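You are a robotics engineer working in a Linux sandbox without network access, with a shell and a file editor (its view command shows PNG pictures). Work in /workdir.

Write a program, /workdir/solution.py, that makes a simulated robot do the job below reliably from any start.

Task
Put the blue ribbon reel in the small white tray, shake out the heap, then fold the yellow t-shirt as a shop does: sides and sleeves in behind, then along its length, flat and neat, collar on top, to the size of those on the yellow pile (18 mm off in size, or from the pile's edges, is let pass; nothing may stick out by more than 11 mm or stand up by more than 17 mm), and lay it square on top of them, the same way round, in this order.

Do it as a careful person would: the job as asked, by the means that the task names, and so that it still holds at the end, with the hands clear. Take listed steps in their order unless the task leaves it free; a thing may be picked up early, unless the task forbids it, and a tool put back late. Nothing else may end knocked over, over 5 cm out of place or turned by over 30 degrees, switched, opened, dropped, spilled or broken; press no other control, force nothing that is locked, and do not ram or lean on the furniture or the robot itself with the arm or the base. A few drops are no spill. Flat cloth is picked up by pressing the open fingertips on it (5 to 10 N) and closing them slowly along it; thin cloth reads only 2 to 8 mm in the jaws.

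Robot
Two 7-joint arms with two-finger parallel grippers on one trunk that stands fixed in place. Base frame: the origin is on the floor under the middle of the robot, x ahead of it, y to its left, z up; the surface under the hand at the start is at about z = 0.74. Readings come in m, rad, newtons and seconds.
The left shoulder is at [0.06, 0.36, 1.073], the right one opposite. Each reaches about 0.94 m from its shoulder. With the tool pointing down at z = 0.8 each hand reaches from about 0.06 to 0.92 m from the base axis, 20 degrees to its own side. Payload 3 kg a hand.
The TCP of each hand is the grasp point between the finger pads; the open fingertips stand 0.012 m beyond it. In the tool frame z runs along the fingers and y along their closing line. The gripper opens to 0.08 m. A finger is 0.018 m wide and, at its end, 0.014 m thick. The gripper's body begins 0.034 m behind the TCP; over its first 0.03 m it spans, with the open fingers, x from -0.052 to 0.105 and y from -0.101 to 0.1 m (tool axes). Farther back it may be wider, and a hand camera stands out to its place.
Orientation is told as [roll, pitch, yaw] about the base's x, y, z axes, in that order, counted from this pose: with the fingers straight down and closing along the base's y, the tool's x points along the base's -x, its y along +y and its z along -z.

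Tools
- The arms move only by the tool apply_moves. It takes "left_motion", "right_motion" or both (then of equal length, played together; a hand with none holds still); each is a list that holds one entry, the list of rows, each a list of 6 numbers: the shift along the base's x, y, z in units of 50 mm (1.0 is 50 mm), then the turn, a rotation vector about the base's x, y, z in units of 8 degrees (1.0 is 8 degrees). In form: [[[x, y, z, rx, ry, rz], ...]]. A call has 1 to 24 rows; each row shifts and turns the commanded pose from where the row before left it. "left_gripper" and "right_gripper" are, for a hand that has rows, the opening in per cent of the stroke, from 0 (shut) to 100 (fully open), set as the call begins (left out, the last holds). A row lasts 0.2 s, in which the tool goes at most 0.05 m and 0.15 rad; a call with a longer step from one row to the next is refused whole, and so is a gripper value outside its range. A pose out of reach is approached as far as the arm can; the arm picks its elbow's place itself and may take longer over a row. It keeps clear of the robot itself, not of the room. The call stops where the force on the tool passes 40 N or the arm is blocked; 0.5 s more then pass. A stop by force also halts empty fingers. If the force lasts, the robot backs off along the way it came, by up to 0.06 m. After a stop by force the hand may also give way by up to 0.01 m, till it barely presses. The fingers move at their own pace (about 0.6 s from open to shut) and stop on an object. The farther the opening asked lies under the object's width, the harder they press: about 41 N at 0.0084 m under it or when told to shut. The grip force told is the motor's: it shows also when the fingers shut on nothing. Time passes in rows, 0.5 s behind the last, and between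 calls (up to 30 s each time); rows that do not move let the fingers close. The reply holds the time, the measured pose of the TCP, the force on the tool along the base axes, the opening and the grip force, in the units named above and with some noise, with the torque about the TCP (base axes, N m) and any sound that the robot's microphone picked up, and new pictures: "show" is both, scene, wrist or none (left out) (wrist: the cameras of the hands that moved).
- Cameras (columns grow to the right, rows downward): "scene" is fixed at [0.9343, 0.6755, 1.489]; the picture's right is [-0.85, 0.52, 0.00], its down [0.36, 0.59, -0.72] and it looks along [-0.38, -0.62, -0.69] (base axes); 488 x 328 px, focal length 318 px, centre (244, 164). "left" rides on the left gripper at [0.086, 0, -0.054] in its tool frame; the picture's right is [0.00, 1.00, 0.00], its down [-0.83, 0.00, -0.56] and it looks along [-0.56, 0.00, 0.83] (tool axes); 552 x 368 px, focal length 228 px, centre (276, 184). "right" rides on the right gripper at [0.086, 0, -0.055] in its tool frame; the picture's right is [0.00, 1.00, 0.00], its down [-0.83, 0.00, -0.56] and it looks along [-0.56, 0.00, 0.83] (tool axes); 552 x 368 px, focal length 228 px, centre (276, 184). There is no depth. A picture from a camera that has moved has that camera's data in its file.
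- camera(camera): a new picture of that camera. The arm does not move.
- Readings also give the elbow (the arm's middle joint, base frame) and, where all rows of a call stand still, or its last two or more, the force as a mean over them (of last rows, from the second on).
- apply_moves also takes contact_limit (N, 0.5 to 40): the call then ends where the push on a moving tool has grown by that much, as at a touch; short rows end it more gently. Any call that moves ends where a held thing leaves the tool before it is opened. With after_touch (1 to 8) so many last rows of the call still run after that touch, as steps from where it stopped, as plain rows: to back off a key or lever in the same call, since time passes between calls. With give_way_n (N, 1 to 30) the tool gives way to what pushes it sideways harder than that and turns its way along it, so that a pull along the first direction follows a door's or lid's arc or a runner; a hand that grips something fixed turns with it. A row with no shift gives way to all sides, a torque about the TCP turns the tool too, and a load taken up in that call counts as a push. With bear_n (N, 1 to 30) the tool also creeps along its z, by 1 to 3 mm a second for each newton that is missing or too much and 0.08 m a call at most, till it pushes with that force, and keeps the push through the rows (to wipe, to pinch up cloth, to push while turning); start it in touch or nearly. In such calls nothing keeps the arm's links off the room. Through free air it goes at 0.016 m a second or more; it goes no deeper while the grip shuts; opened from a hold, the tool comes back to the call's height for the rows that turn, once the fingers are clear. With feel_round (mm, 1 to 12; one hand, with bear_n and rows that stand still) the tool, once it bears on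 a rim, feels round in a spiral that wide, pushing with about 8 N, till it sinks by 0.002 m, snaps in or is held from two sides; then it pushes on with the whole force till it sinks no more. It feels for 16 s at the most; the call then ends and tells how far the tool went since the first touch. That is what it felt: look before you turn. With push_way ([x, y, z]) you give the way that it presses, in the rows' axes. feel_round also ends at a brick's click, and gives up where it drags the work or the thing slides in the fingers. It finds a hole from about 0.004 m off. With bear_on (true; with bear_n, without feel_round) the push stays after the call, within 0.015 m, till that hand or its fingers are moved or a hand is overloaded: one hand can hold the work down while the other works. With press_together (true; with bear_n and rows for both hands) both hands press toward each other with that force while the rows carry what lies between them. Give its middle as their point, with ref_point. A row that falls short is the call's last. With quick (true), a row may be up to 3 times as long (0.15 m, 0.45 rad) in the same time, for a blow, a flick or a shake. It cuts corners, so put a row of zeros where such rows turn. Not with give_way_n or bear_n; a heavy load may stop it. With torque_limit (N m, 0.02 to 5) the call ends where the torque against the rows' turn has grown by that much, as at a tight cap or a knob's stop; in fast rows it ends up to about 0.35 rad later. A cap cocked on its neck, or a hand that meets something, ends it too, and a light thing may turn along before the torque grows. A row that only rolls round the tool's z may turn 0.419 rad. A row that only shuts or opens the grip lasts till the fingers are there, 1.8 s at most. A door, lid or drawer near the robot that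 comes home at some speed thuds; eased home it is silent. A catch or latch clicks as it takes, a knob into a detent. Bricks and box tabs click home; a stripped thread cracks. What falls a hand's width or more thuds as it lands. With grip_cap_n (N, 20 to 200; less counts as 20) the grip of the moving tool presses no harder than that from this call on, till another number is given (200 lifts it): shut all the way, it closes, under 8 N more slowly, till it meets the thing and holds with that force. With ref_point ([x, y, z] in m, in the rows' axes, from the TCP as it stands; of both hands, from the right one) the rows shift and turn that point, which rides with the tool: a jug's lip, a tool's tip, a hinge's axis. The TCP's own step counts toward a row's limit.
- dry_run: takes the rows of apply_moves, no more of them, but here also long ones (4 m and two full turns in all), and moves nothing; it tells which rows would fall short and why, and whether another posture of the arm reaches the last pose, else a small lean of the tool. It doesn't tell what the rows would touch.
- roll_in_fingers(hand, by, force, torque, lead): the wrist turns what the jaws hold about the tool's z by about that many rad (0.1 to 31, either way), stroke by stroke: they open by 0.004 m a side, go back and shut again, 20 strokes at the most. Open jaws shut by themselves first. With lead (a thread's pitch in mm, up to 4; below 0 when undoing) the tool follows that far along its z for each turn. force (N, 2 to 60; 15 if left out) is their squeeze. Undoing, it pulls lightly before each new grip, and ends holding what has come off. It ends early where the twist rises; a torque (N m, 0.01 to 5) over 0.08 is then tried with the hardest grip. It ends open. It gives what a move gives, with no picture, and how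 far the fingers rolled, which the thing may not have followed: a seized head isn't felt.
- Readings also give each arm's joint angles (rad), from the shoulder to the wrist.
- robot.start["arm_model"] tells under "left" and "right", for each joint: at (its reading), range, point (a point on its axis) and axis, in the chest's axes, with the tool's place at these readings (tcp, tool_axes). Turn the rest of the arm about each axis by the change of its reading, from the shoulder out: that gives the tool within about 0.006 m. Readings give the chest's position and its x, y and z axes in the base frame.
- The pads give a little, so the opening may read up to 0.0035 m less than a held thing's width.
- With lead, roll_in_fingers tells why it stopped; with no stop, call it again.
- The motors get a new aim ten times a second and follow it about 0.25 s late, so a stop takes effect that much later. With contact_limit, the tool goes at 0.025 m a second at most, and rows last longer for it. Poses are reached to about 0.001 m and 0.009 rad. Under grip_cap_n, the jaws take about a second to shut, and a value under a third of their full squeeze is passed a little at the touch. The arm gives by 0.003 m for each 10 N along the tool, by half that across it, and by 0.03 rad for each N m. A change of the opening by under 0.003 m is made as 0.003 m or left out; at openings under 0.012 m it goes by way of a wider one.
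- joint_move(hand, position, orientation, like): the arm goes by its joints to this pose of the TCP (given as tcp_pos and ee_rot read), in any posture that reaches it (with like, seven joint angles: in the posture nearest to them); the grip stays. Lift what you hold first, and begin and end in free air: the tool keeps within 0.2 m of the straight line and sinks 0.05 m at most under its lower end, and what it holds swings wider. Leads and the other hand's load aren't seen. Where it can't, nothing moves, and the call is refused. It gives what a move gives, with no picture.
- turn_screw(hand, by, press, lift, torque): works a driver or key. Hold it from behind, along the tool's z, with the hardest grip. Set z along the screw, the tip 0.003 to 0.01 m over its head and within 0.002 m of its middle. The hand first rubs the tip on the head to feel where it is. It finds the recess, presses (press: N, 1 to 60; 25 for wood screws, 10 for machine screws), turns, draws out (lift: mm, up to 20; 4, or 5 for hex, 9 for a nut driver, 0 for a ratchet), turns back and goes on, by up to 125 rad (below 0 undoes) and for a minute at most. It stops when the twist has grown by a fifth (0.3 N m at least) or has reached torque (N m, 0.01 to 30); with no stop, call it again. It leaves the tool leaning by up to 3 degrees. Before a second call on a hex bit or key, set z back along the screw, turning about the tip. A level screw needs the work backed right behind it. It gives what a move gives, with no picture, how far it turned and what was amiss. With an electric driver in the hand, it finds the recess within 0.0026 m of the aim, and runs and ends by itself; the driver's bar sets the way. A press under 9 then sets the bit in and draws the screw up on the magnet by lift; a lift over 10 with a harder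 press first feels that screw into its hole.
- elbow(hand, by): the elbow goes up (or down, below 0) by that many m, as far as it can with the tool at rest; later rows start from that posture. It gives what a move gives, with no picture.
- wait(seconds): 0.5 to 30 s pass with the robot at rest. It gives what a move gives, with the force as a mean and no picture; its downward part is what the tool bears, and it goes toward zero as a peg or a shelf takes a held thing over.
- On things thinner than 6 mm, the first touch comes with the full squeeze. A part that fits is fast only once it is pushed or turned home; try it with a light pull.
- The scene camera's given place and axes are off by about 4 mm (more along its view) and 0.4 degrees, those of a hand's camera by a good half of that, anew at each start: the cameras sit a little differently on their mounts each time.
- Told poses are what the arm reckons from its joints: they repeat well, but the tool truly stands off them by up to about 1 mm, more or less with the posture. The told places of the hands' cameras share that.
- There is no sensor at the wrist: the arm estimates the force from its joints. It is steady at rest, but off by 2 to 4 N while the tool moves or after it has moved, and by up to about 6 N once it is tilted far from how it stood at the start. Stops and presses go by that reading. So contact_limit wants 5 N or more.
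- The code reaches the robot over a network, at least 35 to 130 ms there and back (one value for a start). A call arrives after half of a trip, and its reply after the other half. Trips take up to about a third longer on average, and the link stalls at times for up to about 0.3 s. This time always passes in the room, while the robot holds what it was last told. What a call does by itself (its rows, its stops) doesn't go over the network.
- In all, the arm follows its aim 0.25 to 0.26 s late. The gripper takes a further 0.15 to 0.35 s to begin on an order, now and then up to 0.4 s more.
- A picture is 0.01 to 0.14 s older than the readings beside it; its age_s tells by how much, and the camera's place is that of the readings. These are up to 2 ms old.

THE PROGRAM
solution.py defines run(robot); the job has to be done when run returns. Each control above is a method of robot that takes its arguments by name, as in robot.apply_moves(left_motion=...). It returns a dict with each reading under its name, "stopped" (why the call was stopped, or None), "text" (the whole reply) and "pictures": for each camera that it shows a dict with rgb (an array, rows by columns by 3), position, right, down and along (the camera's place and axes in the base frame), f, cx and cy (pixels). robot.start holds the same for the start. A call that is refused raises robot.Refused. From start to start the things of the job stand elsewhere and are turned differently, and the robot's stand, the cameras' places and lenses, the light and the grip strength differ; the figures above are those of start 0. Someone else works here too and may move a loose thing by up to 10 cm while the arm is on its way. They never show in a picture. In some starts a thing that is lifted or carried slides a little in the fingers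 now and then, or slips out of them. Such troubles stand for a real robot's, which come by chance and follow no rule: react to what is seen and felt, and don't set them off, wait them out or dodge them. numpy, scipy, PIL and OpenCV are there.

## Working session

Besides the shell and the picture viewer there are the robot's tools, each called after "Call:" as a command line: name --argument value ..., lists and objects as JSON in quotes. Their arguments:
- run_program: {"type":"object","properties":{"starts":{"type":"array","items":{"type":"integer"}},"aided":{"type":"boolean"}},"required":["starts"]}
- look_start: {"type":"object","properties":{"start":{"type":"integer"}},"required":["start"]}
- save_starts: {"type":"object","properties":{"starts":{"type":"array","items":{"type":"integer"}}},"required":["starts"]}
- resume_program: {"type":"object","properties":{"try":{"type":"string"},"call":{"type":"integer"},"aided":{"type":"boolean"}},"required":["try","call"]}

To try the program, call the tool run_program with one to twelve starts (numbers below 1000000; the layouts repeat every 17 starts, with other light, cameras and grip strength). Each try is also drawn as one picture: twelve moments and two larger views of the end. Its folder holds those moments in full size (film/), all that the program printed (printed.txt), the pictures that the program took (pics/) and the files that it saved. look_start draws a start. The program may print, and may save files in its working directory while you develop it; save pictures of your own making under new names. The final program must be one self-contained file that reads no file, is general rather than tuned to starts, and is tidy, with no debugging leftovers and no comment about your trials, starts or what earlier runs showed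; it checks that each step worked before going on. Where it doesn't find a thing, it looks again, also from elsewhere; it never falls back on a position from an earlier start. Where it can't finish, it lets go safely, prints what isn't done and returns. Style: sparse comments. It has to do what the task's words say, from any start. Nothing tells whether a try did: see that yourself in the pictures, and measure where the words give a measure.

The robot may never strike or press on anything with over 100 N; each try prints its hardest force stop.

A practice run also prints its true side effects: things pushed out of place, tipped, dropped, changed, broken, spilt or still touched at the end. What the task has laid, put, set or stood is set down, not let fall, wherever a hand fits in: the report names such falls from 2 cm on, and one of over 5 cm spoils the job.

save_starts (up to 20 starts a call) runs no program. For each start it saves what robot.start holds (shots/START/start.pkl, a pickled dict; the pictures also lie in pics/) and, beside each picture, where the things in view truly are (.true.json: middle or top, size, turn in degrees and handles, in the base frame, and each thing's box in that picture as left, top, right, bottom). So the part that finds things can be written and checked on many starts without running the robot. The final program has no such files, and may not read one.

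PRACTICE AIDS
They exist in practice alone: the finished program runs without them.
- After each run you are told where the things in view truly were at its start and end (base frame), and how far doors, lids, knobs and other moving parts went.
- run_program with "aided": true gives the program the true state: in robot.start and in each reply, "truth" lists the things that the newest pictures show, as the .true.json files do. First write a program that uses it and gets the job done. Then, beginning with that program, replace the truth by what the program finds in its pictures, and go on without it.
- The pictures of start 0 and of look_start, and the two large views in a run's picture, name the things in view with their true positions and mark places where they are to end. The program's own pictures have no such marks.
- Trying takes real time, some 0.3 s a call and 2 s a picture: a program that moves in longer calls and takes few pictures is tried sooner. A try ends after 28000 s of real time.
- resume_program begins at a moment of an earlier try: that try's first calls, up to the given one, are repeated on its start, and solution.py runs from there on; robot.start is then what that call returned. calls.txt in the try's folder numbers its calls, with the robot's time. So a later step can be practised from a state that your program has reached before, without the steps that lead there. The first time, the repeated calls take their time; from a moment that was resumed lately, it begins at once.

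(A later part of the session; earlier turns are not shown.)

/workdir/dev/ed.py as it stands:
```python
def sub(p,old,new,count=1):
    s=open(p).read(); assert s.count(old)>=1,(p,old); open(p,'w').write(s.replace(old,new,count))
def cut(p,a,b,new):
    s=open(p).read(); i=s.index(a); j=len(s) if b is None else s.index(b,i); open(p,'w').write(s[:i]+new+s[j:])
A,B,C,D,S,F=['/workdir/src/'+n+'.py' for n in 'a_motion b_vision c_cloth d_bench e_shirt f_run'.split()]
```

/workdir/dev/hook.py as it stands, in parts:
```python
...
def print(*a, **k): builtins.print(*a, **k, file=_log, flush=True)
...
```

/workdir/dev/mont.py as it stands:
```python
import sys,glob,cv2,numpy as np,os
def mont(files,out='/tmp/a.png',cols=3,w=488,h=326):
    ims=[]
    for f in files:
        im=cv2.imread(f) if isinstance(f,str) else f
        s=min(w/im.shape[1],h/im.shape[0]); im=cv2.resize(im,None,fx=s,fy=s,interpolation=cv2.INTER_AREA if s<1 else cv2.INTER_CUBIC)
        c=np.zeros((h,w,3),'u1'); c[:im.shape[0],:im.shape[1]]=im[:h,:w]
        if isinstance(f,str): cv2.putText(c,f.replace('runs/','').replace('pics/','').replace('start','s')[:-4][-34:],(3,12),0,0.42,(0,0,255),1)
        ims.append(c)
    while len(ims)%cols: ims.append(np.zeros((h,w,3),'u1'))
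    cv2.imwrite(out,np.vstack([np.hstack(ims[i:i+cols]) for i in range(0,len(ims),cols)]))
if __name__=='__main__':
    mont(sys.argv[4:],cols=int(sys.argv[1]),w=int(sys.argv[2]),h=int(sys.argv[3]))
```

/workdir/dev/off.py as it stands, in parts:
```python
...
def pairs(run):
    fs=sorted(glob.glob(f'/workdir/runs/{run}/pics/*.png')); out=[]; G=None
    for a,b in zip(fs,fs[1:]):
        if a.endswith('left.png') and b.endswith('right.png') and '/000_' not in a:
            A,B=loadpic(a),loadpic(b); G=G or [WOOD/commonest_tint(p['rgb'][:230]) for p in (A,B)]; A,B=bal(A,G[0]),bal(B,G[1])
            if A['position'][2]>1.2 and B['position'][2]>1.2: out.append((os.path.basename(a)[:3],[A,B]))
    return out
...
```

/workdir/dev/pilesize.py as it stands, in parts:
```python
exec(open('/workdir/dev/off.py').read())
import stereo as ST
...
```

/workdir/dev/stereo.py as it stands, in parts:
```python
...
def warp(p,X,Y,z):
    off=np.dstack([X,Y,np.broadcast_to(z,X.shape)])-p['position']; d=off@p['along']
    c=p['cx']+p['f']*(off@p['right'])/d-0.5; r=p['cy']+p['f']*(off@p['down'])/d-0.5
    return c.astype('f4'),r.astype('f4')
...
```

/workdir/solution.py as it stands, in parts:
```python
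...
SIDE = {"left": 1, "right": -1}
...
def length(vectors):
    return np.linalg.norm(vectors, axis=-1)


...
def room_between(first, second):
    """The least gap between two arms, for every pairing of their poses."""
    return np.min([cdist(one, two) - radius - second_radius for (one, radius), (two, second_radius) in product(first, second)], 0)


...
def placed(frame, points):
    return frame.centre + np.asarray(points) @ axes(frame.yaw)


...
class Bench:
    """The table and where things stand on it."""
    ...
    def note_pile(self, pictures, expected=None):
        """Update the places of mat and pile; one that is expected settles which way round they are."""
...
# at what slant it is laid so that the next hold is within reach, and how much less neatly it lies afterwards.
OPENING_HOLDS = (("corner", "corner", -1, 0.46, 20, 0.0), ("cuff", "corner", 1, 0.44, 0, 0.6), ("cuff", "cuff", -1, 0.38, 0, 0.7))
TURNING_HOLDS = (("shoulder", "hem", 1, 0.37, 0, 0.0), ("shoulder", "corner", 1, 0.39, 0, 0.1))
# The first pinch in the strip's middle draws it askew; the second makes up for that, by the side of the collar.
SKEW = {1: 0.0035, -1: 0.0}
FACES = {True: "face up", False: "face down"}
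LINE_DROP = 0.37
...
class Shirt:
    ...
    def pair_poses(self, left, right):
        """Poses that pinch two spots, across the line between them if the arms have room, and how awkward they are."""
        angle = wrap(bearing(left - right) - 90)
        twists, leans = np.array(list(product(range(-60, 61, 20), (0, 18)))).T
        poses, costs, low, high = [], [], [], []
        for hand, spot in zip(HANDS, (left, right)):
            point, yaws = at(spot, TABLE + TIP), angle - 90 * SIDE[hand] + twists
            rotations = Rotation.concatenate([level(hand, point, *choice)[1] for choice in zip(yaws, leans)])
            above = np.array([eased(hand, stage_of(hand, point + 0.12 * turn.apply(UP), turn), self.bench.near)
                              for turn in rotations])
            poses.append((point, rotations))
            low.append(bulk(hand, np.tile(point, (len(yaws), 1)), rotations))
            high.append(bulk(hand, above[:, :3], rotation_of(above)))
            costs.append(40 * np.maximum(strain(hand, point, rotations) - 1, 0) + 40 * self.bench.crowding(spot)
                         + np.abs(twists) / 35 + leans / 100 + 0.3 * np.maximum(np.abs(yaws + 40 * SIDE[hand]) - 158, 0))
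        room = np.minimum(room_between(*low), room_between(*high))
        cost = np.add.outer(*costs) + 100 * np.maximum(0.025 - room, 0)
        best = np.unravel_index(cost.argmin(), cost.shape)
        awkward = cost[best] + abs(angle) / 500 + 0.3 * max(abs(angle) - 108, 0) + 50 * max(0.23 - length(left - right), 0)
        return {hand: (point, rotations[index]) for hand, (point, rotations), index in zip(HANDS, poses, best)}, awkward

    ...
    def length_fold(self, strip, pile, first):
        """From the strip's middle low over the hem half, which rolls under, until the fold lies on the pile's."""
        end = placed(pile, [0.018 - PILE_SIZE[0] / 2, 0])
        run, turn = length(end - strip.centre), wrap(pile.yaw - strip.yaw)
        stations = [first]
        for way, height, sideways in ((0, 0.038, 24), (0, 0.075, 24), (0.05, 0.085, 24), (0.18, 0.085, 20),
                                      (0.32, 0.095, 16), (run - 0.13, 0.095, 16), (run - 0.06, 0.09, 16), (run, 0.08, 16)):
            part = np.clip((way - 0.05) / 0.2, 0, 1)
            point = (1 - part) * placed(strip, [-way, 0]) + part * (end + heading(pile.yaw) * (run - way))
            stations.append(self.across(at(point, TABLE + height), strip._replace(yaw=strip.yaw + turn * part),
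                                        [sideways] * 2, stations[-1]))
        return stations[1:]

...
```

```bash
cd /workdir; python3 - <<'E'
exec(open('/workdir/dev/ed.py').read())
sub(A,"""    return np.min([cdist(one, two) - radius - second_radius for (one, radius), (two, second_radius) in product(first, second)], 0)""",
"""    return np.min([cdist(one, two) - size - other_size for (one, size), (two, other_size) in product(first, second)], 0)""")
sub(S,"""OPENING_HOLDS = (("corner", "corner", -1, 0.46, 20, 0.0), ("cuff", "corner", 1, 0.44, 0, 0.6), ("cuff", "cuff", -1, 0.38, 0, 0.7))
TURNING_HOLDS = (("shoulder", "hem", 1, 0.37, 0, 0.0), ("shoulder", "corner", 1, 0.39, 0, 0.1))""",
"""OPENING_HOLDS = (("corner", "corner", -1, 0.46, 20, 0.0),
                 ("cuff", "corner", 1, 0.44, 0, 0.6),
                 ("cuff", "cuff", -1, 0.38, 0, 0.7))
TURNING_HOLDS = (("shoulder", "hem", 1, 0.37, 0, 0.0),
                 ("shoulder", "corner", 1, 0.39, 0, 0.1))""")
sub(S,"""                         + np.abs(twists) / 35 + leans / 100 + 0.3 * np.maximum(np.abs(yaws + 40 * SIDE[hand]) - 158, 0))""",
"""                         + 0.3 * np.maximum(np.abs(yaws + 40 * SIDE[hand]) - 158, 0)
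                         + np.abs(twists) / 35 + leans / 100)""")
sub(S,"""        awkward = cost[best] + abs(angle) / 500 + 0.3 * max(abs(angle) - 108, 0) + 50 * max(0.23 - length(left - right), 0)""",
"""        awkward = (cost[best] + abs(angle) / 500 + 0.3 * max(abs(angle) - 108, 0)
                   + 50 * max(0.23 - length(left - right), 0))""")
sub(S,"""        for way, height, sideways in ((0, 0.038, 24), (0, 0.075, 24), (0.05, 0.085, 24), (0.18, 0.085, 20),
                                      (0.32, 0.095, 16), (run - 0.13, 0.095, 16), (run - 0.06, 0.09, 16), (run, 0.08, 16)):
""","""        path = ((0, 0.038, 24), (0, 0.075, 24), (0.05, 0.085, 24), (0.18, 0.085, 20),
                (0.32, 0.095, 16), (run - 0.13, 0.095, 16), (run - 0.06, 0.09, 16), (run, 0.08, 16))
        for way, height, sideways in path:
""")
sub(S,"""        stations = [first]
        path = ((0, 0.038, 24), (0, 0.075, 24), (0.05, 0.085, 24), (0.18, 0.085, 20),
                (0.32, 0.095, 16), (run - 0.13, 0.095, 16), (run - 0.06, 0.09, 16), (run, 0.08, 16))
""","""        path = ((0, 0.038, 24), (0, 0.075, 24), (0.05, 0.085, 24), (0.18, 0.085, 20),
                (0.32, 0.095, 16), (run - 0.13, 0.095, 16), (run - 0.06, 0.09, 16), (run, 0.08, 16))
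        stations = [first]
""")
E
cat src/*.py > solution.py; python3 -m py_compile solution.py; rm -rf __pycache__; awk 'length>120' solution.py; cp solution.py /tmp/final_A.py; rm -rf /tmp/src_A; cp -r src /tmp/src_A; md5sum solution.py
```

```text
8a77a680175c1c892c100a0409c74c2a  solution.py
```

Call:
run_program --starts '[204,205,207,208,210,211,213,214,216,217,219,220]' --aided false

```text
start 204: the program ran to its end; ended at 696 s after 321 calls; force stops 0; side effects: none; picture: runs/060_start204/film.png
truly, at the start (base frame, m): blue ribbon reel middle [0.455, 0.069, 0.8], turned -93.0 degrees; small white tray top [0.671, -0.472, 0.744], turned -53.0 degrees; yellow t-shirt middle [0.749, 0.419, 0.775], its own corners (two of the hem, then the upper outer ends) [[0.81, 0.44, 0.741], [0.756, 0.396, 0.741], [0.645, 0.437, 0.742], [0.727, 0.46, 0.741]], the middle of its top edge [0.734, 0.441, 0.817], 17% lying open; folded yellow t-shirt middle [0.521, 0.065, 0.779], turned -93.0 degrees; folded yellow t-shirt middle [0.527, 0.064, 0.758], turned -94.0 degrees; grey pile mat middle [0.525, 0.065, 0.744], turned -93.0 degrees
truly, at the end (base frame, m): blue ribbon reel middle [0.67, -0.471, 0.755], turned -159.0 degrees; small white tray top [0.671, -0.472, 0.744], turned -53.0 degrees; yellow t-shirt middle [0.513, 0.071, 0.8], its own corners (two of the hem, then the upper outer ends) [[0.622, 0.116, 0.794], [0.616, 0.035, 0.799], [0.551, 0.125, 0.806], [0.557, 0.019, 0.8]], the middle of its top edge [0.638, 0.062, 0.788], 29% lying open
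Trying the reel again: a move was stopped: stopped in row 9 (right hand): the held thing left the tool; the commanded pose is now the measured one
Shaking the shirt out again: the sides are not folded neatly

start 205: the program ran to its end; ended at 411 s after 185 calls; force stops 0; side effects: none; picture: runs/060_start205/film.png
truly, at the start (base frame, m): blue ribbon reel middle [0.514, 0.015, 0.8], turned -76.0 degrees; small white tray top [0.73, -0.496, 0.744], turned -74.0 degrees; yellow t-shirt middle [0.808, 0.372, 0.775], its own corners (two of the hem, then the upper outer ends) [[0.869, 0.394, 0.741], [0.816, 0.349, 0.741], [0.704, 0.387, 0.742], [0.785, 0.412, 0.741]], the middle of its top edge [0.793, 0.394, 0.817], 17% lying open; folded yellow t-shirt middle [0.578, 0.032, 0.779], turned -75.0 degrees; folded yellow t-shirt middle [0.586, 0.041, 0.758], turned -76.0 degrees; grey pile mat middle [0.582, 0.033, 0.744], turned -76.0 degrees; small white tray middle [0.73, -0.496, 0.75], turned -74.0 degrees
truly, at the end (base frame, m): blue ribbon reel middle [0.729, -0.497, 0.755], turned -126.0 degrees; small white tray top [0.73, -0.496, 0.744], turned -74.0 degrees; yellow t-shirt middle [0.571, 0.036, 0.799], its own corners (two of the hem, then the upper outer ends) [[0.659, 0.116, 0.797], [0.696, 0.015, 0.797], [0.6, 0.092, 0.8], [0.629, 0.004, 0.799]], the middle of its top edge [0.688, 0.063, 0.793], 29% lying open

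start 207: the program ran to its end; ended at 926 s after 387 calls; force stops 0; side effects: none; picture: runs/060_start207/film.png
truly, at the start (base frame, m): blue ribbon reel middle [0.402, -0.228, 0.8], turned -72.0 degrees; small white tray top [0.639, -0.71, 0.744], turned -63.0 degrees; yellow t-shirt middle [0.707, 0.171, 0.775], its own corners (two of the hem, then the upper outer ends) [[0.768, 0.194, 0.741], [0.715, 0.148, 0.741], [0.603, 0.185, 0.742], [0.684, 0.211, 0.741]], the middle of its top edge [0.692, 0.193, 0.817], 17% lying open; folded yellow t-shirt middle [0.465, -0.207, 0.779], turned -71.0 degrees; folded yellow t-shirt middle [0.472, -0.199, 0.758], turned -73.0 degrees; grey pile mat middle [0.468, -0.206, 0.744], turned -72.0 degrees; small white tray middle [0.639, -0.71, 0.75], turned -63.0 degrees
truly, at the end (base frame, m): blue ribbon reel middle [0.637, -0.708, 0.755], turned -124.0 degrees; small white tray top [0.639, -0.71, 0.744], turned -63.0 degrees; yellow t-shirt middle [0.459, -0.203, 0.801], its own corners (two of the hem, then the upper outer ends) [[0.549, -0.111, 0.799], [0.568, -0.245, 0.799], [0.482, -0.141, 0.798], [0.501, -0.238, 0.801]], the middle of its top edge [0.563, -0.147, 0.8], 28% lying open
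Folding the shirt again: the shirt does not lie square on the pile

start 208: the program ran to its end; ended at 497 s after 209 calls; force stops 0; side effects: none; picture: runs/060_start208/film.png
truly, at the start (base frame, m): blue ribbon reel middle [0.458, 0.072, 0.8], turned -78.0 degrees; small white tray top [0.685, -0.465, 0.744], turned -69.0 degrees; yellow t-shirt middle [0.758, 0.426, 0.775], its own corners (two of the hem, then the upper outer ends) [[0.817, 0.453, 0.741], [0.768, 0.404, 0.741], [0.654, 0.433, 0.742], [0.732, 0.464, 0.741]], the middle of its top edge [0.742, 0.447, 0.817], 17% lying open; folded yellow t-shirt middle [0.523, 0.085, 0.779], turned -77.0 degrees; folded yellow t-shirt middle [0.531, 0.095, 0.758], turned -79.0 degrees; grey pile mat middle [0.526, 0.087, 0.744], turned -78.0 degrees
truly, at the end (base frame, m): blue ribbon reel middle [0.687, -0.467, 0.755], turned -135.0 degrees; small white tray top [0.685, -0.465, 0.744], turned -68.0 degrees; yellow t-shirt middle [0.518, 0.085, 0.799], its own corners (two of the hem, then the upper outer ends) [[0.591, 0.164, 0.797], [0.626, 0.069, 0.798], [0.575, 0.096, 0.804], [0.571, 0.054, 0.799]], the middle of its top edge [0.633, 0.112, 0.777], 30% lying open

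start 210: the program ran to its end; ended at 1204 s after 504 calls; force stops 1, the hardest at 40 N; side effects: none; picture: runs/060_start210/film.png
truly, at the start (base frame, m): blue ribbon reel middle [0.467, 0.222, 0.8], turned -90.0 degrees; small white tray top [0.715, -0.345, 0.744], turned -95.0 degrees; yellow t-shirt middle [0.745, 0.525, 0.775], its own corners (two of the hem, then the upper outer ends) [[0.803, 0.554, 0.741], [0.755, 0.504, 0.741], [0.64, 0.53, 0.742], [0.718, 0.563, 0.741]], the middle of its top edge [0.728, 0.545, 0.817], 17% lying open; folded yellow t-shirt middle [0.533, 0.222, 0.779], turned -89.0 degrees; folded yellow t-shirt middle [0.54, 0.224, 0.758], turned -90.0 degrees; grey pile mat middle [0.537, 0.222, 0.744], turned -90.0 degrees; small white tray middle [0.715, -0.345, 0.75], turned -95.0 degrees
truly, at the end (base frame, m): blue ribbon reel middle [0.716, -0.342, 0.755], turned -144.0 degrees; small white tray top [0.715, -0.345, 0.744], turned -95.0 degrees; yellow t-shirt middle [0.526, 0.228, 0.8], its own corners (two of the hem, then the upper outer ends) [[0.635, 0.276, 0.804], [0.643, 0.186, 0.797], [0.555, 0.268, 0.807], [0.566, 0.182, 0.799]], the middle of its top edge [0.645, 0.231, 0.796], 28% lying open
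Shaking the shirt out again: the sides are not folded neatly
Folding the shirt again: the shirt does not lie square on the pile

start 211: the program ran to its end; ended at 2507 s after 1039 calls; force stops 2, the hardest at 40 N; side effects: none; picture: runs/060_start211/film.png
truly, at the start (base frame, m): blue ribbon reel middle [0.514, 0.095, 0.8], turned -100.0 degrees; small white tray top [0.759, -0.529, 0.744], turned -93.0 degrees; yellow t-shirt middle [0.722, 0.375, 0.775], its own corners (two of the hem, then the upper outer ends) [[0.783, 0.396, 0.741], [0.729, 0.352, 0.741], [0.618, 0.393, 0.742], [0.7, 0.416, 0.741]], the middle of its top edge [0.707, 0.397, 0.817], 17% lying open; folded yellow t-shirt middle [0.579, 0.084, 0.779], turned -99.0 degrees; folded yellow t-shirt middle [0.585, 0.077, 0.758], turned -100.0 degrees; grey pile mat middle [0.582, 0.083, 0.744], turned -100.0 degrees
truly, at the end (base frame, m): blue ribbon reel middle [0.76, -0.526, 0.755], turned -159.0 degrees; small white tray top [0.759, -0.529, 0.744], turned -93.0 degrees; yellow t-shirt middle [0.567, 0.089, 0.799], its own corners (two of the hem, then the upper outer ends) [[0.681, 0.125, 0.796], [0.673, 0.023, 0.797], [0.616, 0.111, 0.799], [0.602, 0.035, 0.8]], the middle of its top edge [0.685, 0.079, 0.794], 29% lying open
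Folding the shirt again: the shirt does not lie square on the pile
Trying the mat again: a move was stopped: stopped in row 5 (left hand): the force on the tool passed its limit at 40 N (the readings are from after the stop); the commanded pose is now the measured one
Folding the shirt again: the shirt does not lie square on the pile
Folding the shirt again: the shirt does not lie square on the pile
Trying the mat again: a move was stopped: stopped in row 5 (left hand): the force on the tool passed its limit at 40 N (the readings are from after the stop); the commanded pose is now the measured one
Folding the shirt again: the shirt does not lie square on the pile
Shaking the shirt out again: the shirt slipped out of a hand

start 213: the program ran to its end; ended at 443 s after 198 calls; force stops 0; side effects: none; picture: runs/060_start213/film.png
truly, at the start (base frame, m): blue ribbon reel middle [0.393, 0.111, 0.8], turned -94.0 degrees; small white tray top [0.628, -0.473, 0.744], turned -113.0 degrees; yellow t-shirt middle [0.504, -0.203, 0.776], its own corners (two of the hem, then the upper outer ends) [[0.431, -0.199, 0.743], [0.516, -0.181, 0.76], [0.52, -0.304, 0.741], [0.45, -0.126, 0.741]], the middle of its top edge [0.597, -0.251, 0.742], 17% lying open; folded yellow t-shirt middle [0.459, 0.105, 0.779], turned -94.0 degrees; folded yellow t-shirt middle [0.465, 0.103, 0.758], turned -95.0 degrees; grey pile mat middle [0.463, 0.105, 0.744], turned -94.0 degrees; small white tray middle [0.628, -0.473, 0.75], turned -113.0 degrees
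truly, at the end (base frame, m): blue ribbon reel middle [0.627, -0.47, 0.755], turned -156.0 degrees; small white tray top [0.628, -0.473, 0.744], turned -113.0 degrees; yellow t-shirt middle [0.454, 0.112, 0.803], its own corners (two of the hem, then the upper outer ends) [[0.566, 0.135, 0.8], [0.556, 0.085, 0.794], [0.492, 0.145, 0.804], [0.478, 0.076, 0.806]], the middle of its top edge [0.584, 0.099, 0.792], 28% lying open
Trying the reel again: a move was stopped: stopped in row 2 (right hand): the held thing left the tool; the commanded pose is now the measured one

start 214: the program ran to its end; ended at 1285 s after 532 calls; force stops 0; side effects: none; picture: runs/060_start214/film.png
truly, at the start (base frame, m): blue ribbon reel middle [0.557, 0.052, 0.8], turned -113.0 degrees; small white tray top [0.715, -0.567, 0.744], turned -56.0 degrees; yellow t-shirt middle [0.794, 0.329, 0.775], its own corners (two of the hem, then the upper outer ends) [[0.854, 0.355, 0.741], [0.804, 0.307, 0.741], [0.69, 0.338, 0.742], [0.769, 0.368, 0.741]], the middle of its top edge [0.778, 0.35, 0.817], 17% lying open; folded yellow t-shirt middle [0.618, 0.026, 0.779], turned -112.0 degrees; folded yellow t-shirt middle [0.624, 0.027, 0.758], turned -114.0 degrees; grey pile mat middle [0.621, 0.025, 0.744], turned -113.0 degrees
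truly, at the end (base frame, m): blue ribbon reel middle [0.716, -0.564, 0.755], turned -170.0 degrees; small white tray top [0.715, -0.567, 0.744], turned -56.0 degrees; yellow t-shirt middle [0.611, 0.03, 0.799], its own corners (two of the hem, then the upper outer ends) [[0.733, 0.032, 0.797], [0.709, -0.044, 0.799], [0.661, 0.057, 0.802], [0.64, -0.017, 0.799]], the middle of its top edge [0.717, -0.022, 0.799], 29% lying open
Folding the shirt again: the shirt does not lie square on the pile
Shaking the shirt out again: the shirt slipped out of a hand
Shaking the shirt out again: the first side is not folded neatly

start 216: the program ran to its end; ended at 1025 s after 437 calls; force stops 1, the hardest at 40 N; side effects: none; picture: runs/060_start216/film.png
truly, at the start (base frame, m): blue ribbon reel middle [0.543, 0.075, 0.8], turned -71.0 degrees; small white tray top [0.768, -0.56, 0.744], turned -106.0 degrees; yellow t-shirt middle [0.654, -0.253, 0.776], its own corners (two of the hem, then the upper outer ends) [[0.581, -0.249, 0.743], [0.666, -0.231, 0.76], [0.67, -0.354, 0.741], [0.6, -0.176, 0.741]], the middle of its top edge [0.747, -0.3, 0.742], 17% lying open; folded yellow t-shirt middle [0.606, 0.095, 0.779], turned -71.0 degrees; folded yellow t-shirt middle [0.613, 0.103, 0.758], turned -72.0 degrees; grey pile mat middle [0.61, 0.097, 0.744], turned -71.0 degrees; small white tray middle [0.768, -0.56, 0.75], turned -106.0 degrees
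truly, at the end (base frame, m): blue ribbon reel middle [0.769, -0.56, 0.755], turned -129.0 degrees; small white tray top [0.769, -0.56, 0.744], turned -106.0 degrees; yellow t-shirt middle [0.602, 0.102, 0.799], its own corners (two of the hem, then the upper outer ends) [[0.697, 0.193, 0.796], [0.718, 0.088, 0.8], [0.649, 0.158, 0.795], [0.634, 0.067, 0.805]], the middle of its top edge [0.72, 0.136, 0.791], 30% lying open; moss disc middle [0.929, 0.03, 1.492], turned -90.0 degrees
Folding the shirt again: the shirt does not lie square on the pile

start 217: the program ran to its end; ended at 524 s after 231 calls; force stops 0; side effects: none; picture: runs/060_start217/film.png
truly, at the start (base frame, m): blue ribbon reel middle [0.48, 0.21, 0.8], turned -98.0 degrees; small white tray top [0.681, -0.468, 0.744], turned -75.0 degrees; yellow t-shirt middle [0.746, 0.473, 0.775], its own corners (two of the hem, then the upper outer ends) [[0.807, 0.494, 0.741], [0.753, 0.45, 0.741], [0.642, 0.491, 0.742], [0.724, 0.514, 0.741]], the middle of its top edge [0.731, 0.495, 0.817], 17% lying open; folded yellow t-shirt middle [0.546, 0.201, 0.779], turned -97.0 degrees; folded yellow t-shirt middle [0.552, 0.196, 0.758], turned -98.0 degrees; grey pile mat middle [0.55, 0.201, 0.744], turned -98.0 degrees
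truly, at the end (base frame, m): blue ribbon reel middle [0.683, -0.469, 0.755], turned -162.0 degrees; small white tray top [0.681, -0.468, 0.744], turned -75.0 degrees; yellow t-shirt middle [0.532, 0.201, 0.8], its own corners (two of the hem, then the upper outer ends) [[0.652, 0.251, 0.797], [0.632, 0.153, 0.796], [0.574, 0.239, 0.805], [0.577, 0.157, 0.798]], the middle of its top edge [0.652, 0.176, 0.791], 29% lying open; moss disc middle [0.829, 0.13, 1.492], turned -90.0 degrees; calyx middle [0.9, 0.048, 1.494], turned -90.0 degrees
Shaking the shirt out again: the first side is not folded neatly

start 219: the program ran to its end; ended at 509 s after 223 calls; force stops 1, the hardest at 40 N; side effects: none; picture: runs/060_start219/film.png
truly, at the start (base frame, m): blue ribbon reel middle [0.511, -0.152, 0.8], turned -91.0 degrees; small white tray top [0.726, -0.792, 0.744], turned -70.0 degrees; yellow t-shirt middle [0.806, 0.17, 0.775], its own corners (two of the hem, then the upper outer ends) [[0.865, 0.198, 0.741], [0.816, 0.148, 0.741], [0.702, 0.177, 0.742], [0.78, 0.208, 0.741]], the middle of its top edge [0.789, 0.191, 0.817], 17% lying open; folded yellow t-shirt middle [0.577, -0.153, 0.779], turned -90.0 degrees; folded yellow t-shirt middle [0.583, -0.151, 0.758], turned -91.0 degrees; grey pile mat middle [0.581, -0.152, 0.744], turned -91.0 degrees
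truly, at the end (base frame, m): blue ribbon reel middle [0.727, -0.791, 0.755], turned -149.0 degrees; small white tray top [0.726, -0.792, 0.744], turned -70.0 degrees; yellow t-shirt middle [0.567, -0.147, 0.799], its own corners (two of the hem, then the upper outer ends) [[0.687, -0.096, 0.799], [0.678, -0.199, 0.797], [0.61, -0.094, 0.799], [0.587, -0.195, 0.802]], the middle of its top edge [0.687, -0.13, 0.797], 28% lying open

start 220: the program ran to its end; ended at 971 s after 414 calls; force stops 0; side effects: none; picture: runs/060_start220/film.png
truly, at the start (base frame, m): blue ribbon reel middle [0.537, -0.034, 0.8], turned -64.0 degrees; small white tray top [0.728, -0.524, 0.744], turned -120.0 degrees; yellow t-shirt middle [0.8, 0.365, 0.775], its own corners (two of the hem, then the upper outer ends) [[0.862, 0.388, 0.741], [0.808, 0.343, 0.741], [0.697, 0.381, 0.742], [0.778, 0.406, 0.741]], the middle of its top edge [0.785, 0.387, 0.817], 17% lying open; folded yellow t-shirt middle [0.596, -0.006, 0.779], turned -63.0 degrees; folded yellow t-shirt middle [0.602, -0.001, 0.758], turned -65.0 degrees; grey pile mat middle [0.599, -0.004, 0.744], turned -64.0 degrees; small white tray middle [0.728, -0.524, 0.75], turned -120.0 degrees
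truly, at the end (base frame, m): blue ribbon reel middle [0.728, -0.524, 0.755], turned -113.0 degrees; small white tray top [0.728, -0.524, 0.744], turned -120.0 degrees; yellow t-shirt middle [0.588, -0.011, 0.8], its own corners (two of the hem, then the upper outer ends) [[0.659, 0.089, 0.795], [0.712, -0.012, 0.798], [0.601, 0.034, 0.806], [0.645, -0.039, 0.799]], the middle of its top edge [0.699, 0.039, 0.791], 29% lying open
Shaking the shirt out again: a move was stopped: stopped in row 4 (right hand): the held thing left the tool; the commanded pose is now the measured one
Shaking the shirt out again: a move was stopped: stopped in row 8 (right hand): the held thing left the tool; the commanded pose is now the measured one
```

```bash
cd /workdir; md5sum solution.py; cat > dev/final_eval.py <<'E'
exec(open('/workdir/dev/off.py').read())
import stereo as ST
a=np.arange(0.16,-0.16,-0.001); U,V=np.meshgrid(a,a,indexing='ij')
def yel(p,Q,z):
    rgb=cv2.remap(cv2.GaussianBlur(p['rgb'].astype('f4'),(0,0),0.7),*ST.warp(p,Q[...,0],Q[...,1],z),cv2.INTER_LINEAR); L=np.log(rgb+4); w=L[...,1]-L[...,2]; g=L[...,1]-L[...,0]
    return (np.minimum(w+2*g,w-0.2)>0.21)|((w<0.3)&(g<-0.3))
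rows=[]
for run in sys.argv[2:]:
    P=pairs(run); ps=P[-1][1]
    b=Bench(None); b.note_pile(ps); Q=placed(b.mat,np.dstack([U,V]))
    m=np.all([yel(p,Q,0.803) for p in ps],0)
    m=cv2.morphologyEx(m.astype('u1'),cv2.MORPH_OPEN,np.ones((3,3)))
    c=max(cv2.findContours(m,cv2.RETR_EXTERNAL,cv2.CHAIN_APPROX_NONE)[0],key=cv2.contourArea)[:,0]; X=np.c_[a[c[:,1]],a[c[:,0]]]*1000
    W=[int(np.ptp(X[np.abs(X[:,0]-u)<2,1])) for u in (-100,-50,0,50,80)]
    print(run,'ext',X.min(0).round(),X.max(0).round(),'size',np.ptp(X,axis=0).round(),'widths',W)
    ims=[cv2.remap(p['rgb'].astype('f4'),*ST.warp(p,Q[...,0],Q[...,1],0.805),cv2.INTER_LINEAR).clip(0,255).astype('u1')[...,::-1].copy() for p in ps]
    for im in ims:
        for mm,col in ((0,(255,0,0)),(18,(0,0,255))): cv2.rectangle(im,(160-107-mm,163-122-mm),(160+107+mm,163+122+mm),col,1)
    im=np.hstack(ims).copy(); cv2.putText(im,run,(4,14),0,0.45,(255,255,255),1); rows.append(im)
if len(rows)%2: rows.append(0*rows[0])
cv2.imwrite(sys.argv[1],np.vstack([np.hstack(rows[i:i+2]) for i in range(0,len(rows),2)]))
E
python3 dev/final_eval.py /tmp/a.png $(cd runs; ls -d 060_*)
```

```text
8a77a680175c1c892c100a0409c74c2a  solution.py
060_start204 ext [-125.  -99.] [127. 116.] size [252. 215.] widths [199, 203, 206, 213, 213]
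060_start205 ext [-125. -106.] [123. 117.] size [248. 223.] widths [196, 205, 216, 222, 222]
060_start207 ext [-120. -112.] [121. 108.] size [241. 220.] widths [201, 203, 210, 217, 208]
060_start208 ext [-128. -107.] [119. 112.] size [247. 219.] widths [211, 209, 213, 215, 216]
060_start210 ext [-125.  -99.] [122. 115.] size [247. 214.] widths [198, 203, 208, 214, 214]Traceback (most recent call last):
  File "/workdir/dev/final_eval.py", line 14, in <module>
    W=[int(np.ptp(X[np.abs(X[:,0]-u)<2,1])) for u in (-100,-50,0,50,80)]
           ~~~~~~^^^^^^^^^^^^^^^^^^^^^^^^^
    return _methods._ptp(a, axis=axis, out=out, **kwargs)
           ~~~~~~~~~~~~~^^^^^^^^^^^^^^^^^^^^^^^^^^^^^^^^^
    umr_maximum(a, axis, None, out, keepdims),
    ~~~~~~~~~~~^^^^^^^^^^^^^^^^^^^^^^^^^^^^^^
ValueError: zero-size array to reduction operation maximum which has no identity
```

View /tmp/a.png

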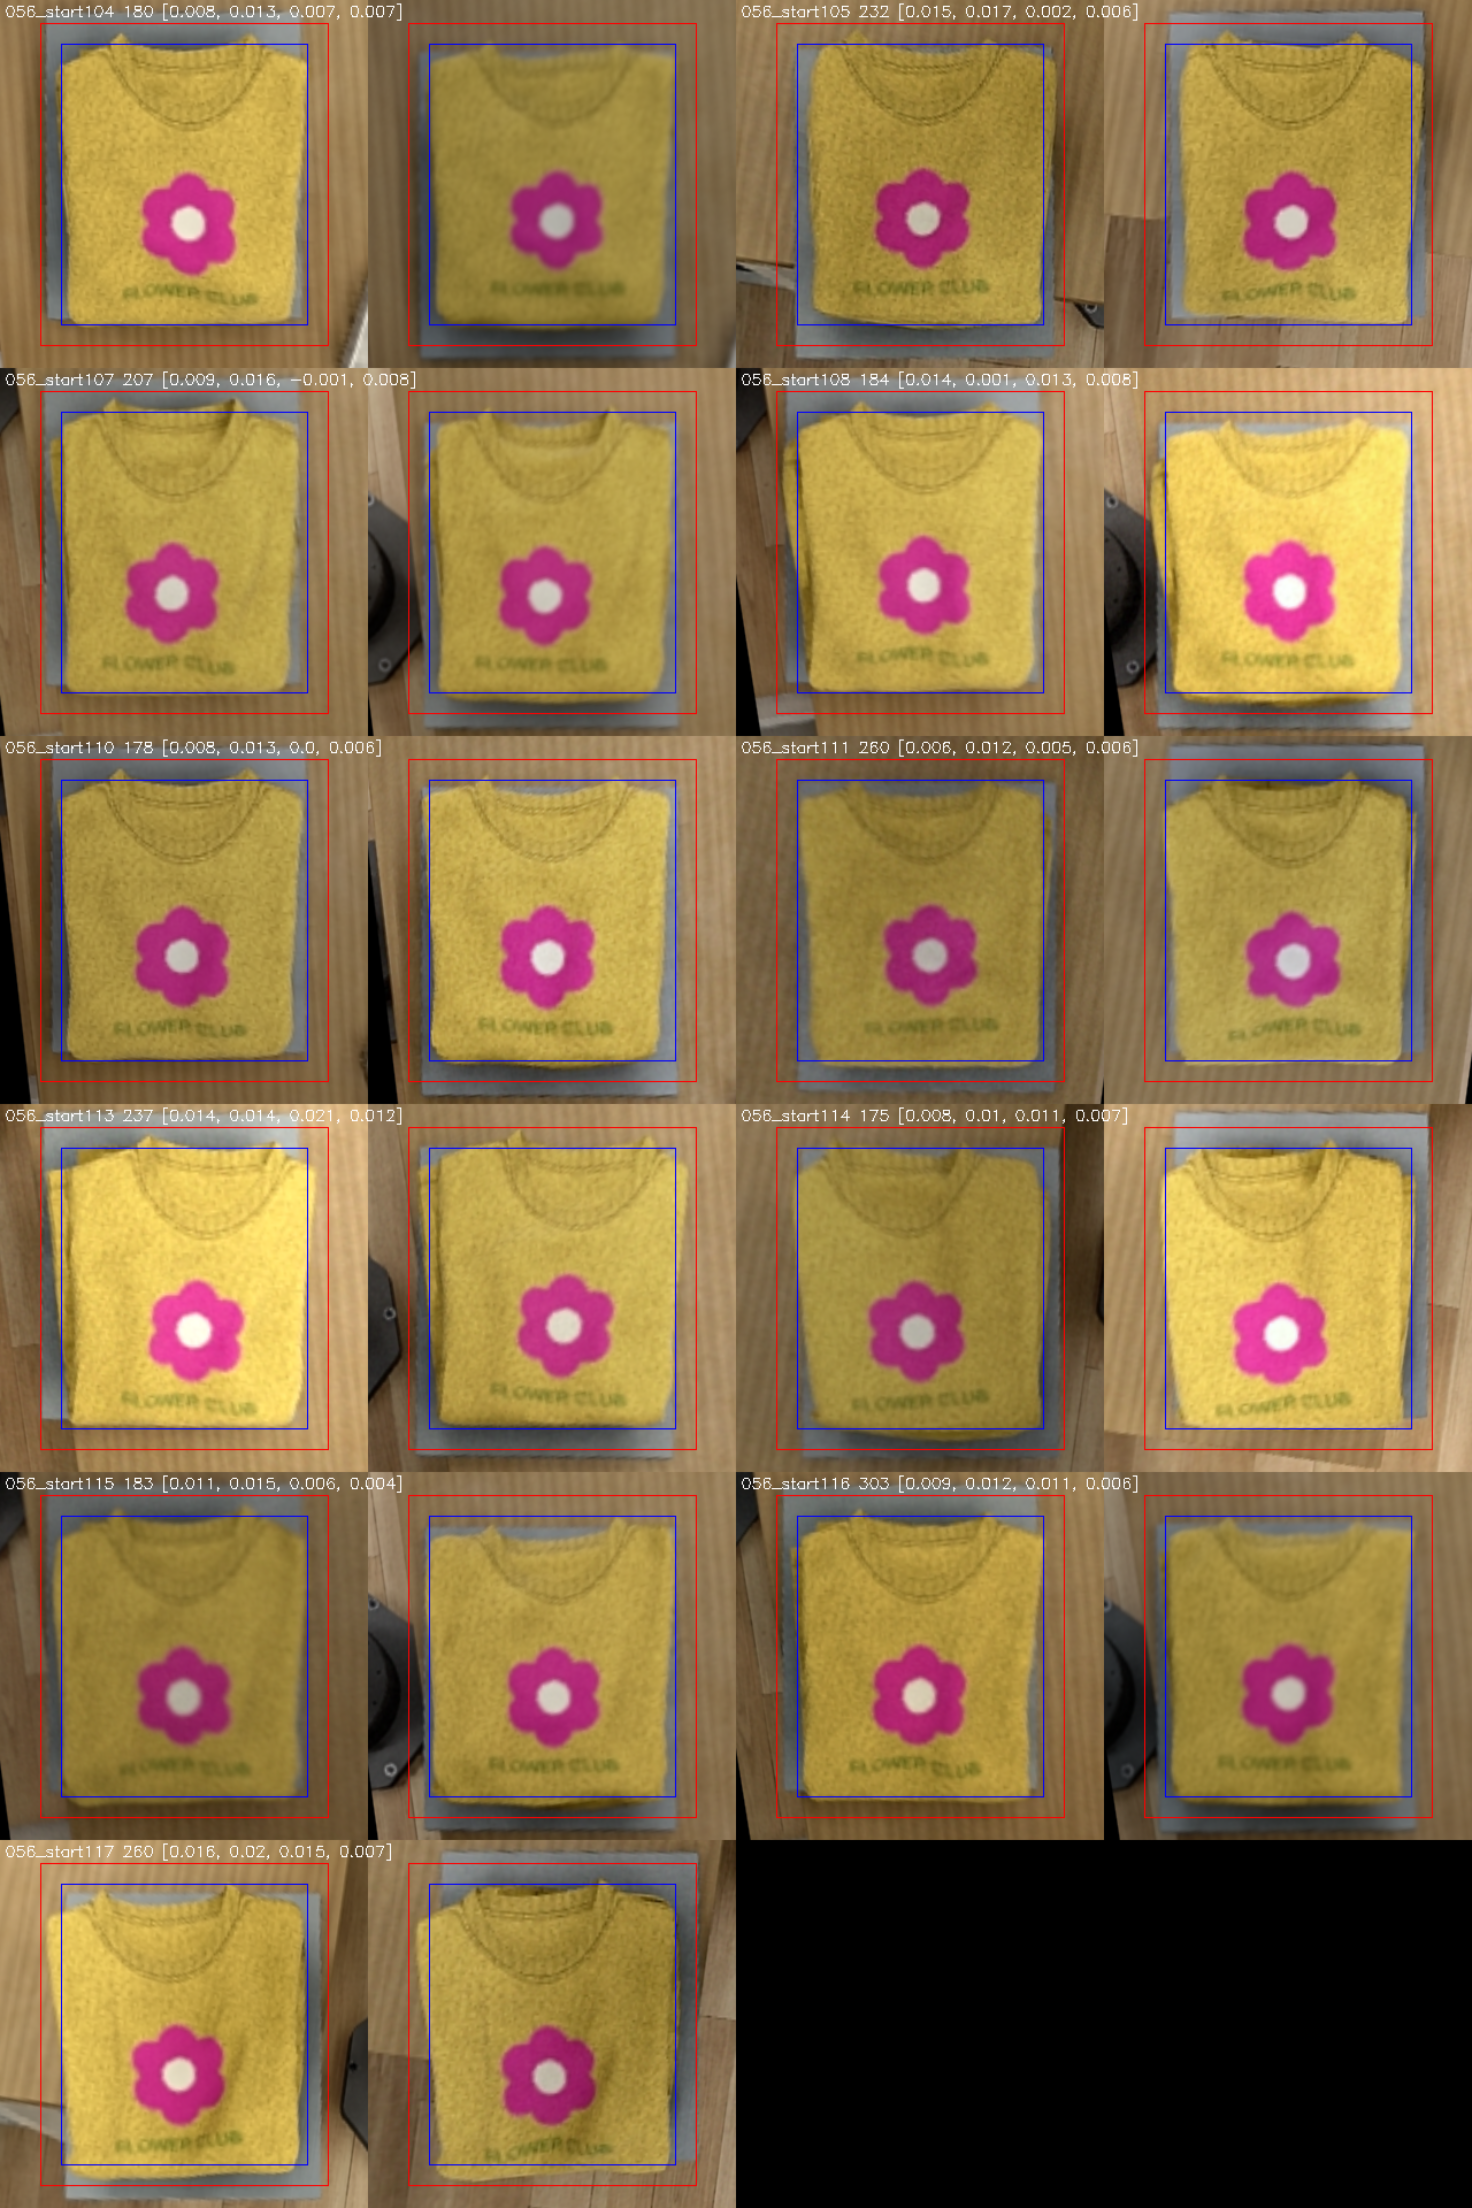

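```bash
cd /workdir; for r in runs/060_*; do echo $r $(ls $r/pics/*.png | wc -l) $(ls $r/pics | grep png | sort -n | tail -2) calls $(wc -l < $r/calls.txt) cams $(grep -c camera $r/calls.txt); done
```

```text
runs/060_start204 58 368_left.png 369_right.png calls 321 cams 55
runs/060_start205 38 222_left.png 223_right.png calls 185 cams 35
runs/060_start207 62 439_left.png 440_right.png calls 387 cams 59
runs/060_start208 40 247_left.png 248_right.png calls 209 cams 37
runs/060_start210 84 560_left.png 561_right.png calls 504 cams 81
runs/060_start211 160 1110_left.png 1111_right.png calls 1039 cams 157
runs/060_start213 44 236_left.png 237_right.png calls 198 cams 41
runs/060_start214 90 588_left.png 589_right.png calls 532 cams 87
runs/060_start216 74 489_left.png 490_right.png calls 437 cams 71
runs/060_start217 46 271_left.png 272_right.png calls 231 cams 43
runs/060_start219 42 265_left.png 266_right.png calls 223 cams 39
runs/060_start220 66 467_left.png 468_right.png calls 414 cams 63
```

```bash
cd /workdir; sed -i "s|fs=sorted(glob.glob(f'/workdir/runs/{run}/pics/\*.png'));|fs=sorted(glob.glob(f'/workdir/runs/{run}/pics/*.png'),key=lambda f:int(os.path.basename(f).split('_')[0]));|; s|os.path.basename(a)\[:3\]|os.path.basename(a).split('_')[0]|" dev/off.py; python3 dev/final_eval.py /tmp/b.png $(cd runs; ls -d 060_*)
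```

```text
060_start204 ext [-125.  -99.] [127. 116.] size [252. 215.] widths [199, 203, 206, 213, 213]
060_start205 ext [-125. -106.] [123. 117.] size [248. 223.] widths [196, 205, 216, 222, 222]
060_start207 ext [-120. -112.] [121. 108.] size [241. 220.] widths [201, 203, 210, 217, 208]
060_start208 ext [-128. -107.] [119. 112.] size [247. 219.] widths [211, 209, 213, 215, 216]
060_start210 ext [-125.  -99.] [122. 115.] size [247. 214.] widths [198, 203, 208, 214, 214]
060_start211 ext [-126. -106.] [116. 117.] size [242. 223.] widths [206, 212, 218, 221, 222]
060_start213 ext [-126. -112.] [120. 101.] size [246. 213.] widths [195, 202, 209, 211, 211]
060_start214 ext [-125. -103.] [119. 116.] size [244. 219.] widths [204, 209, 216, 218, 217]
060_start216 ext [-125. -110.] [125. 109.] size [250. 219.] widths [205, 209, 213, 217, 217]
060_start217 ext [-132. -110.] [116. 109.] size [248. 219.] widths [199, 205, 211, 216, 216]
060_start219 ext [-128. -115.] [120. 107.] size [248. 222.] widths [195, 203, 213, 221, 213]
060_start220 ext [-130. -113.] [118. 103.] size [248. 216.] widths [200, 204, 210, 214, 215]
```

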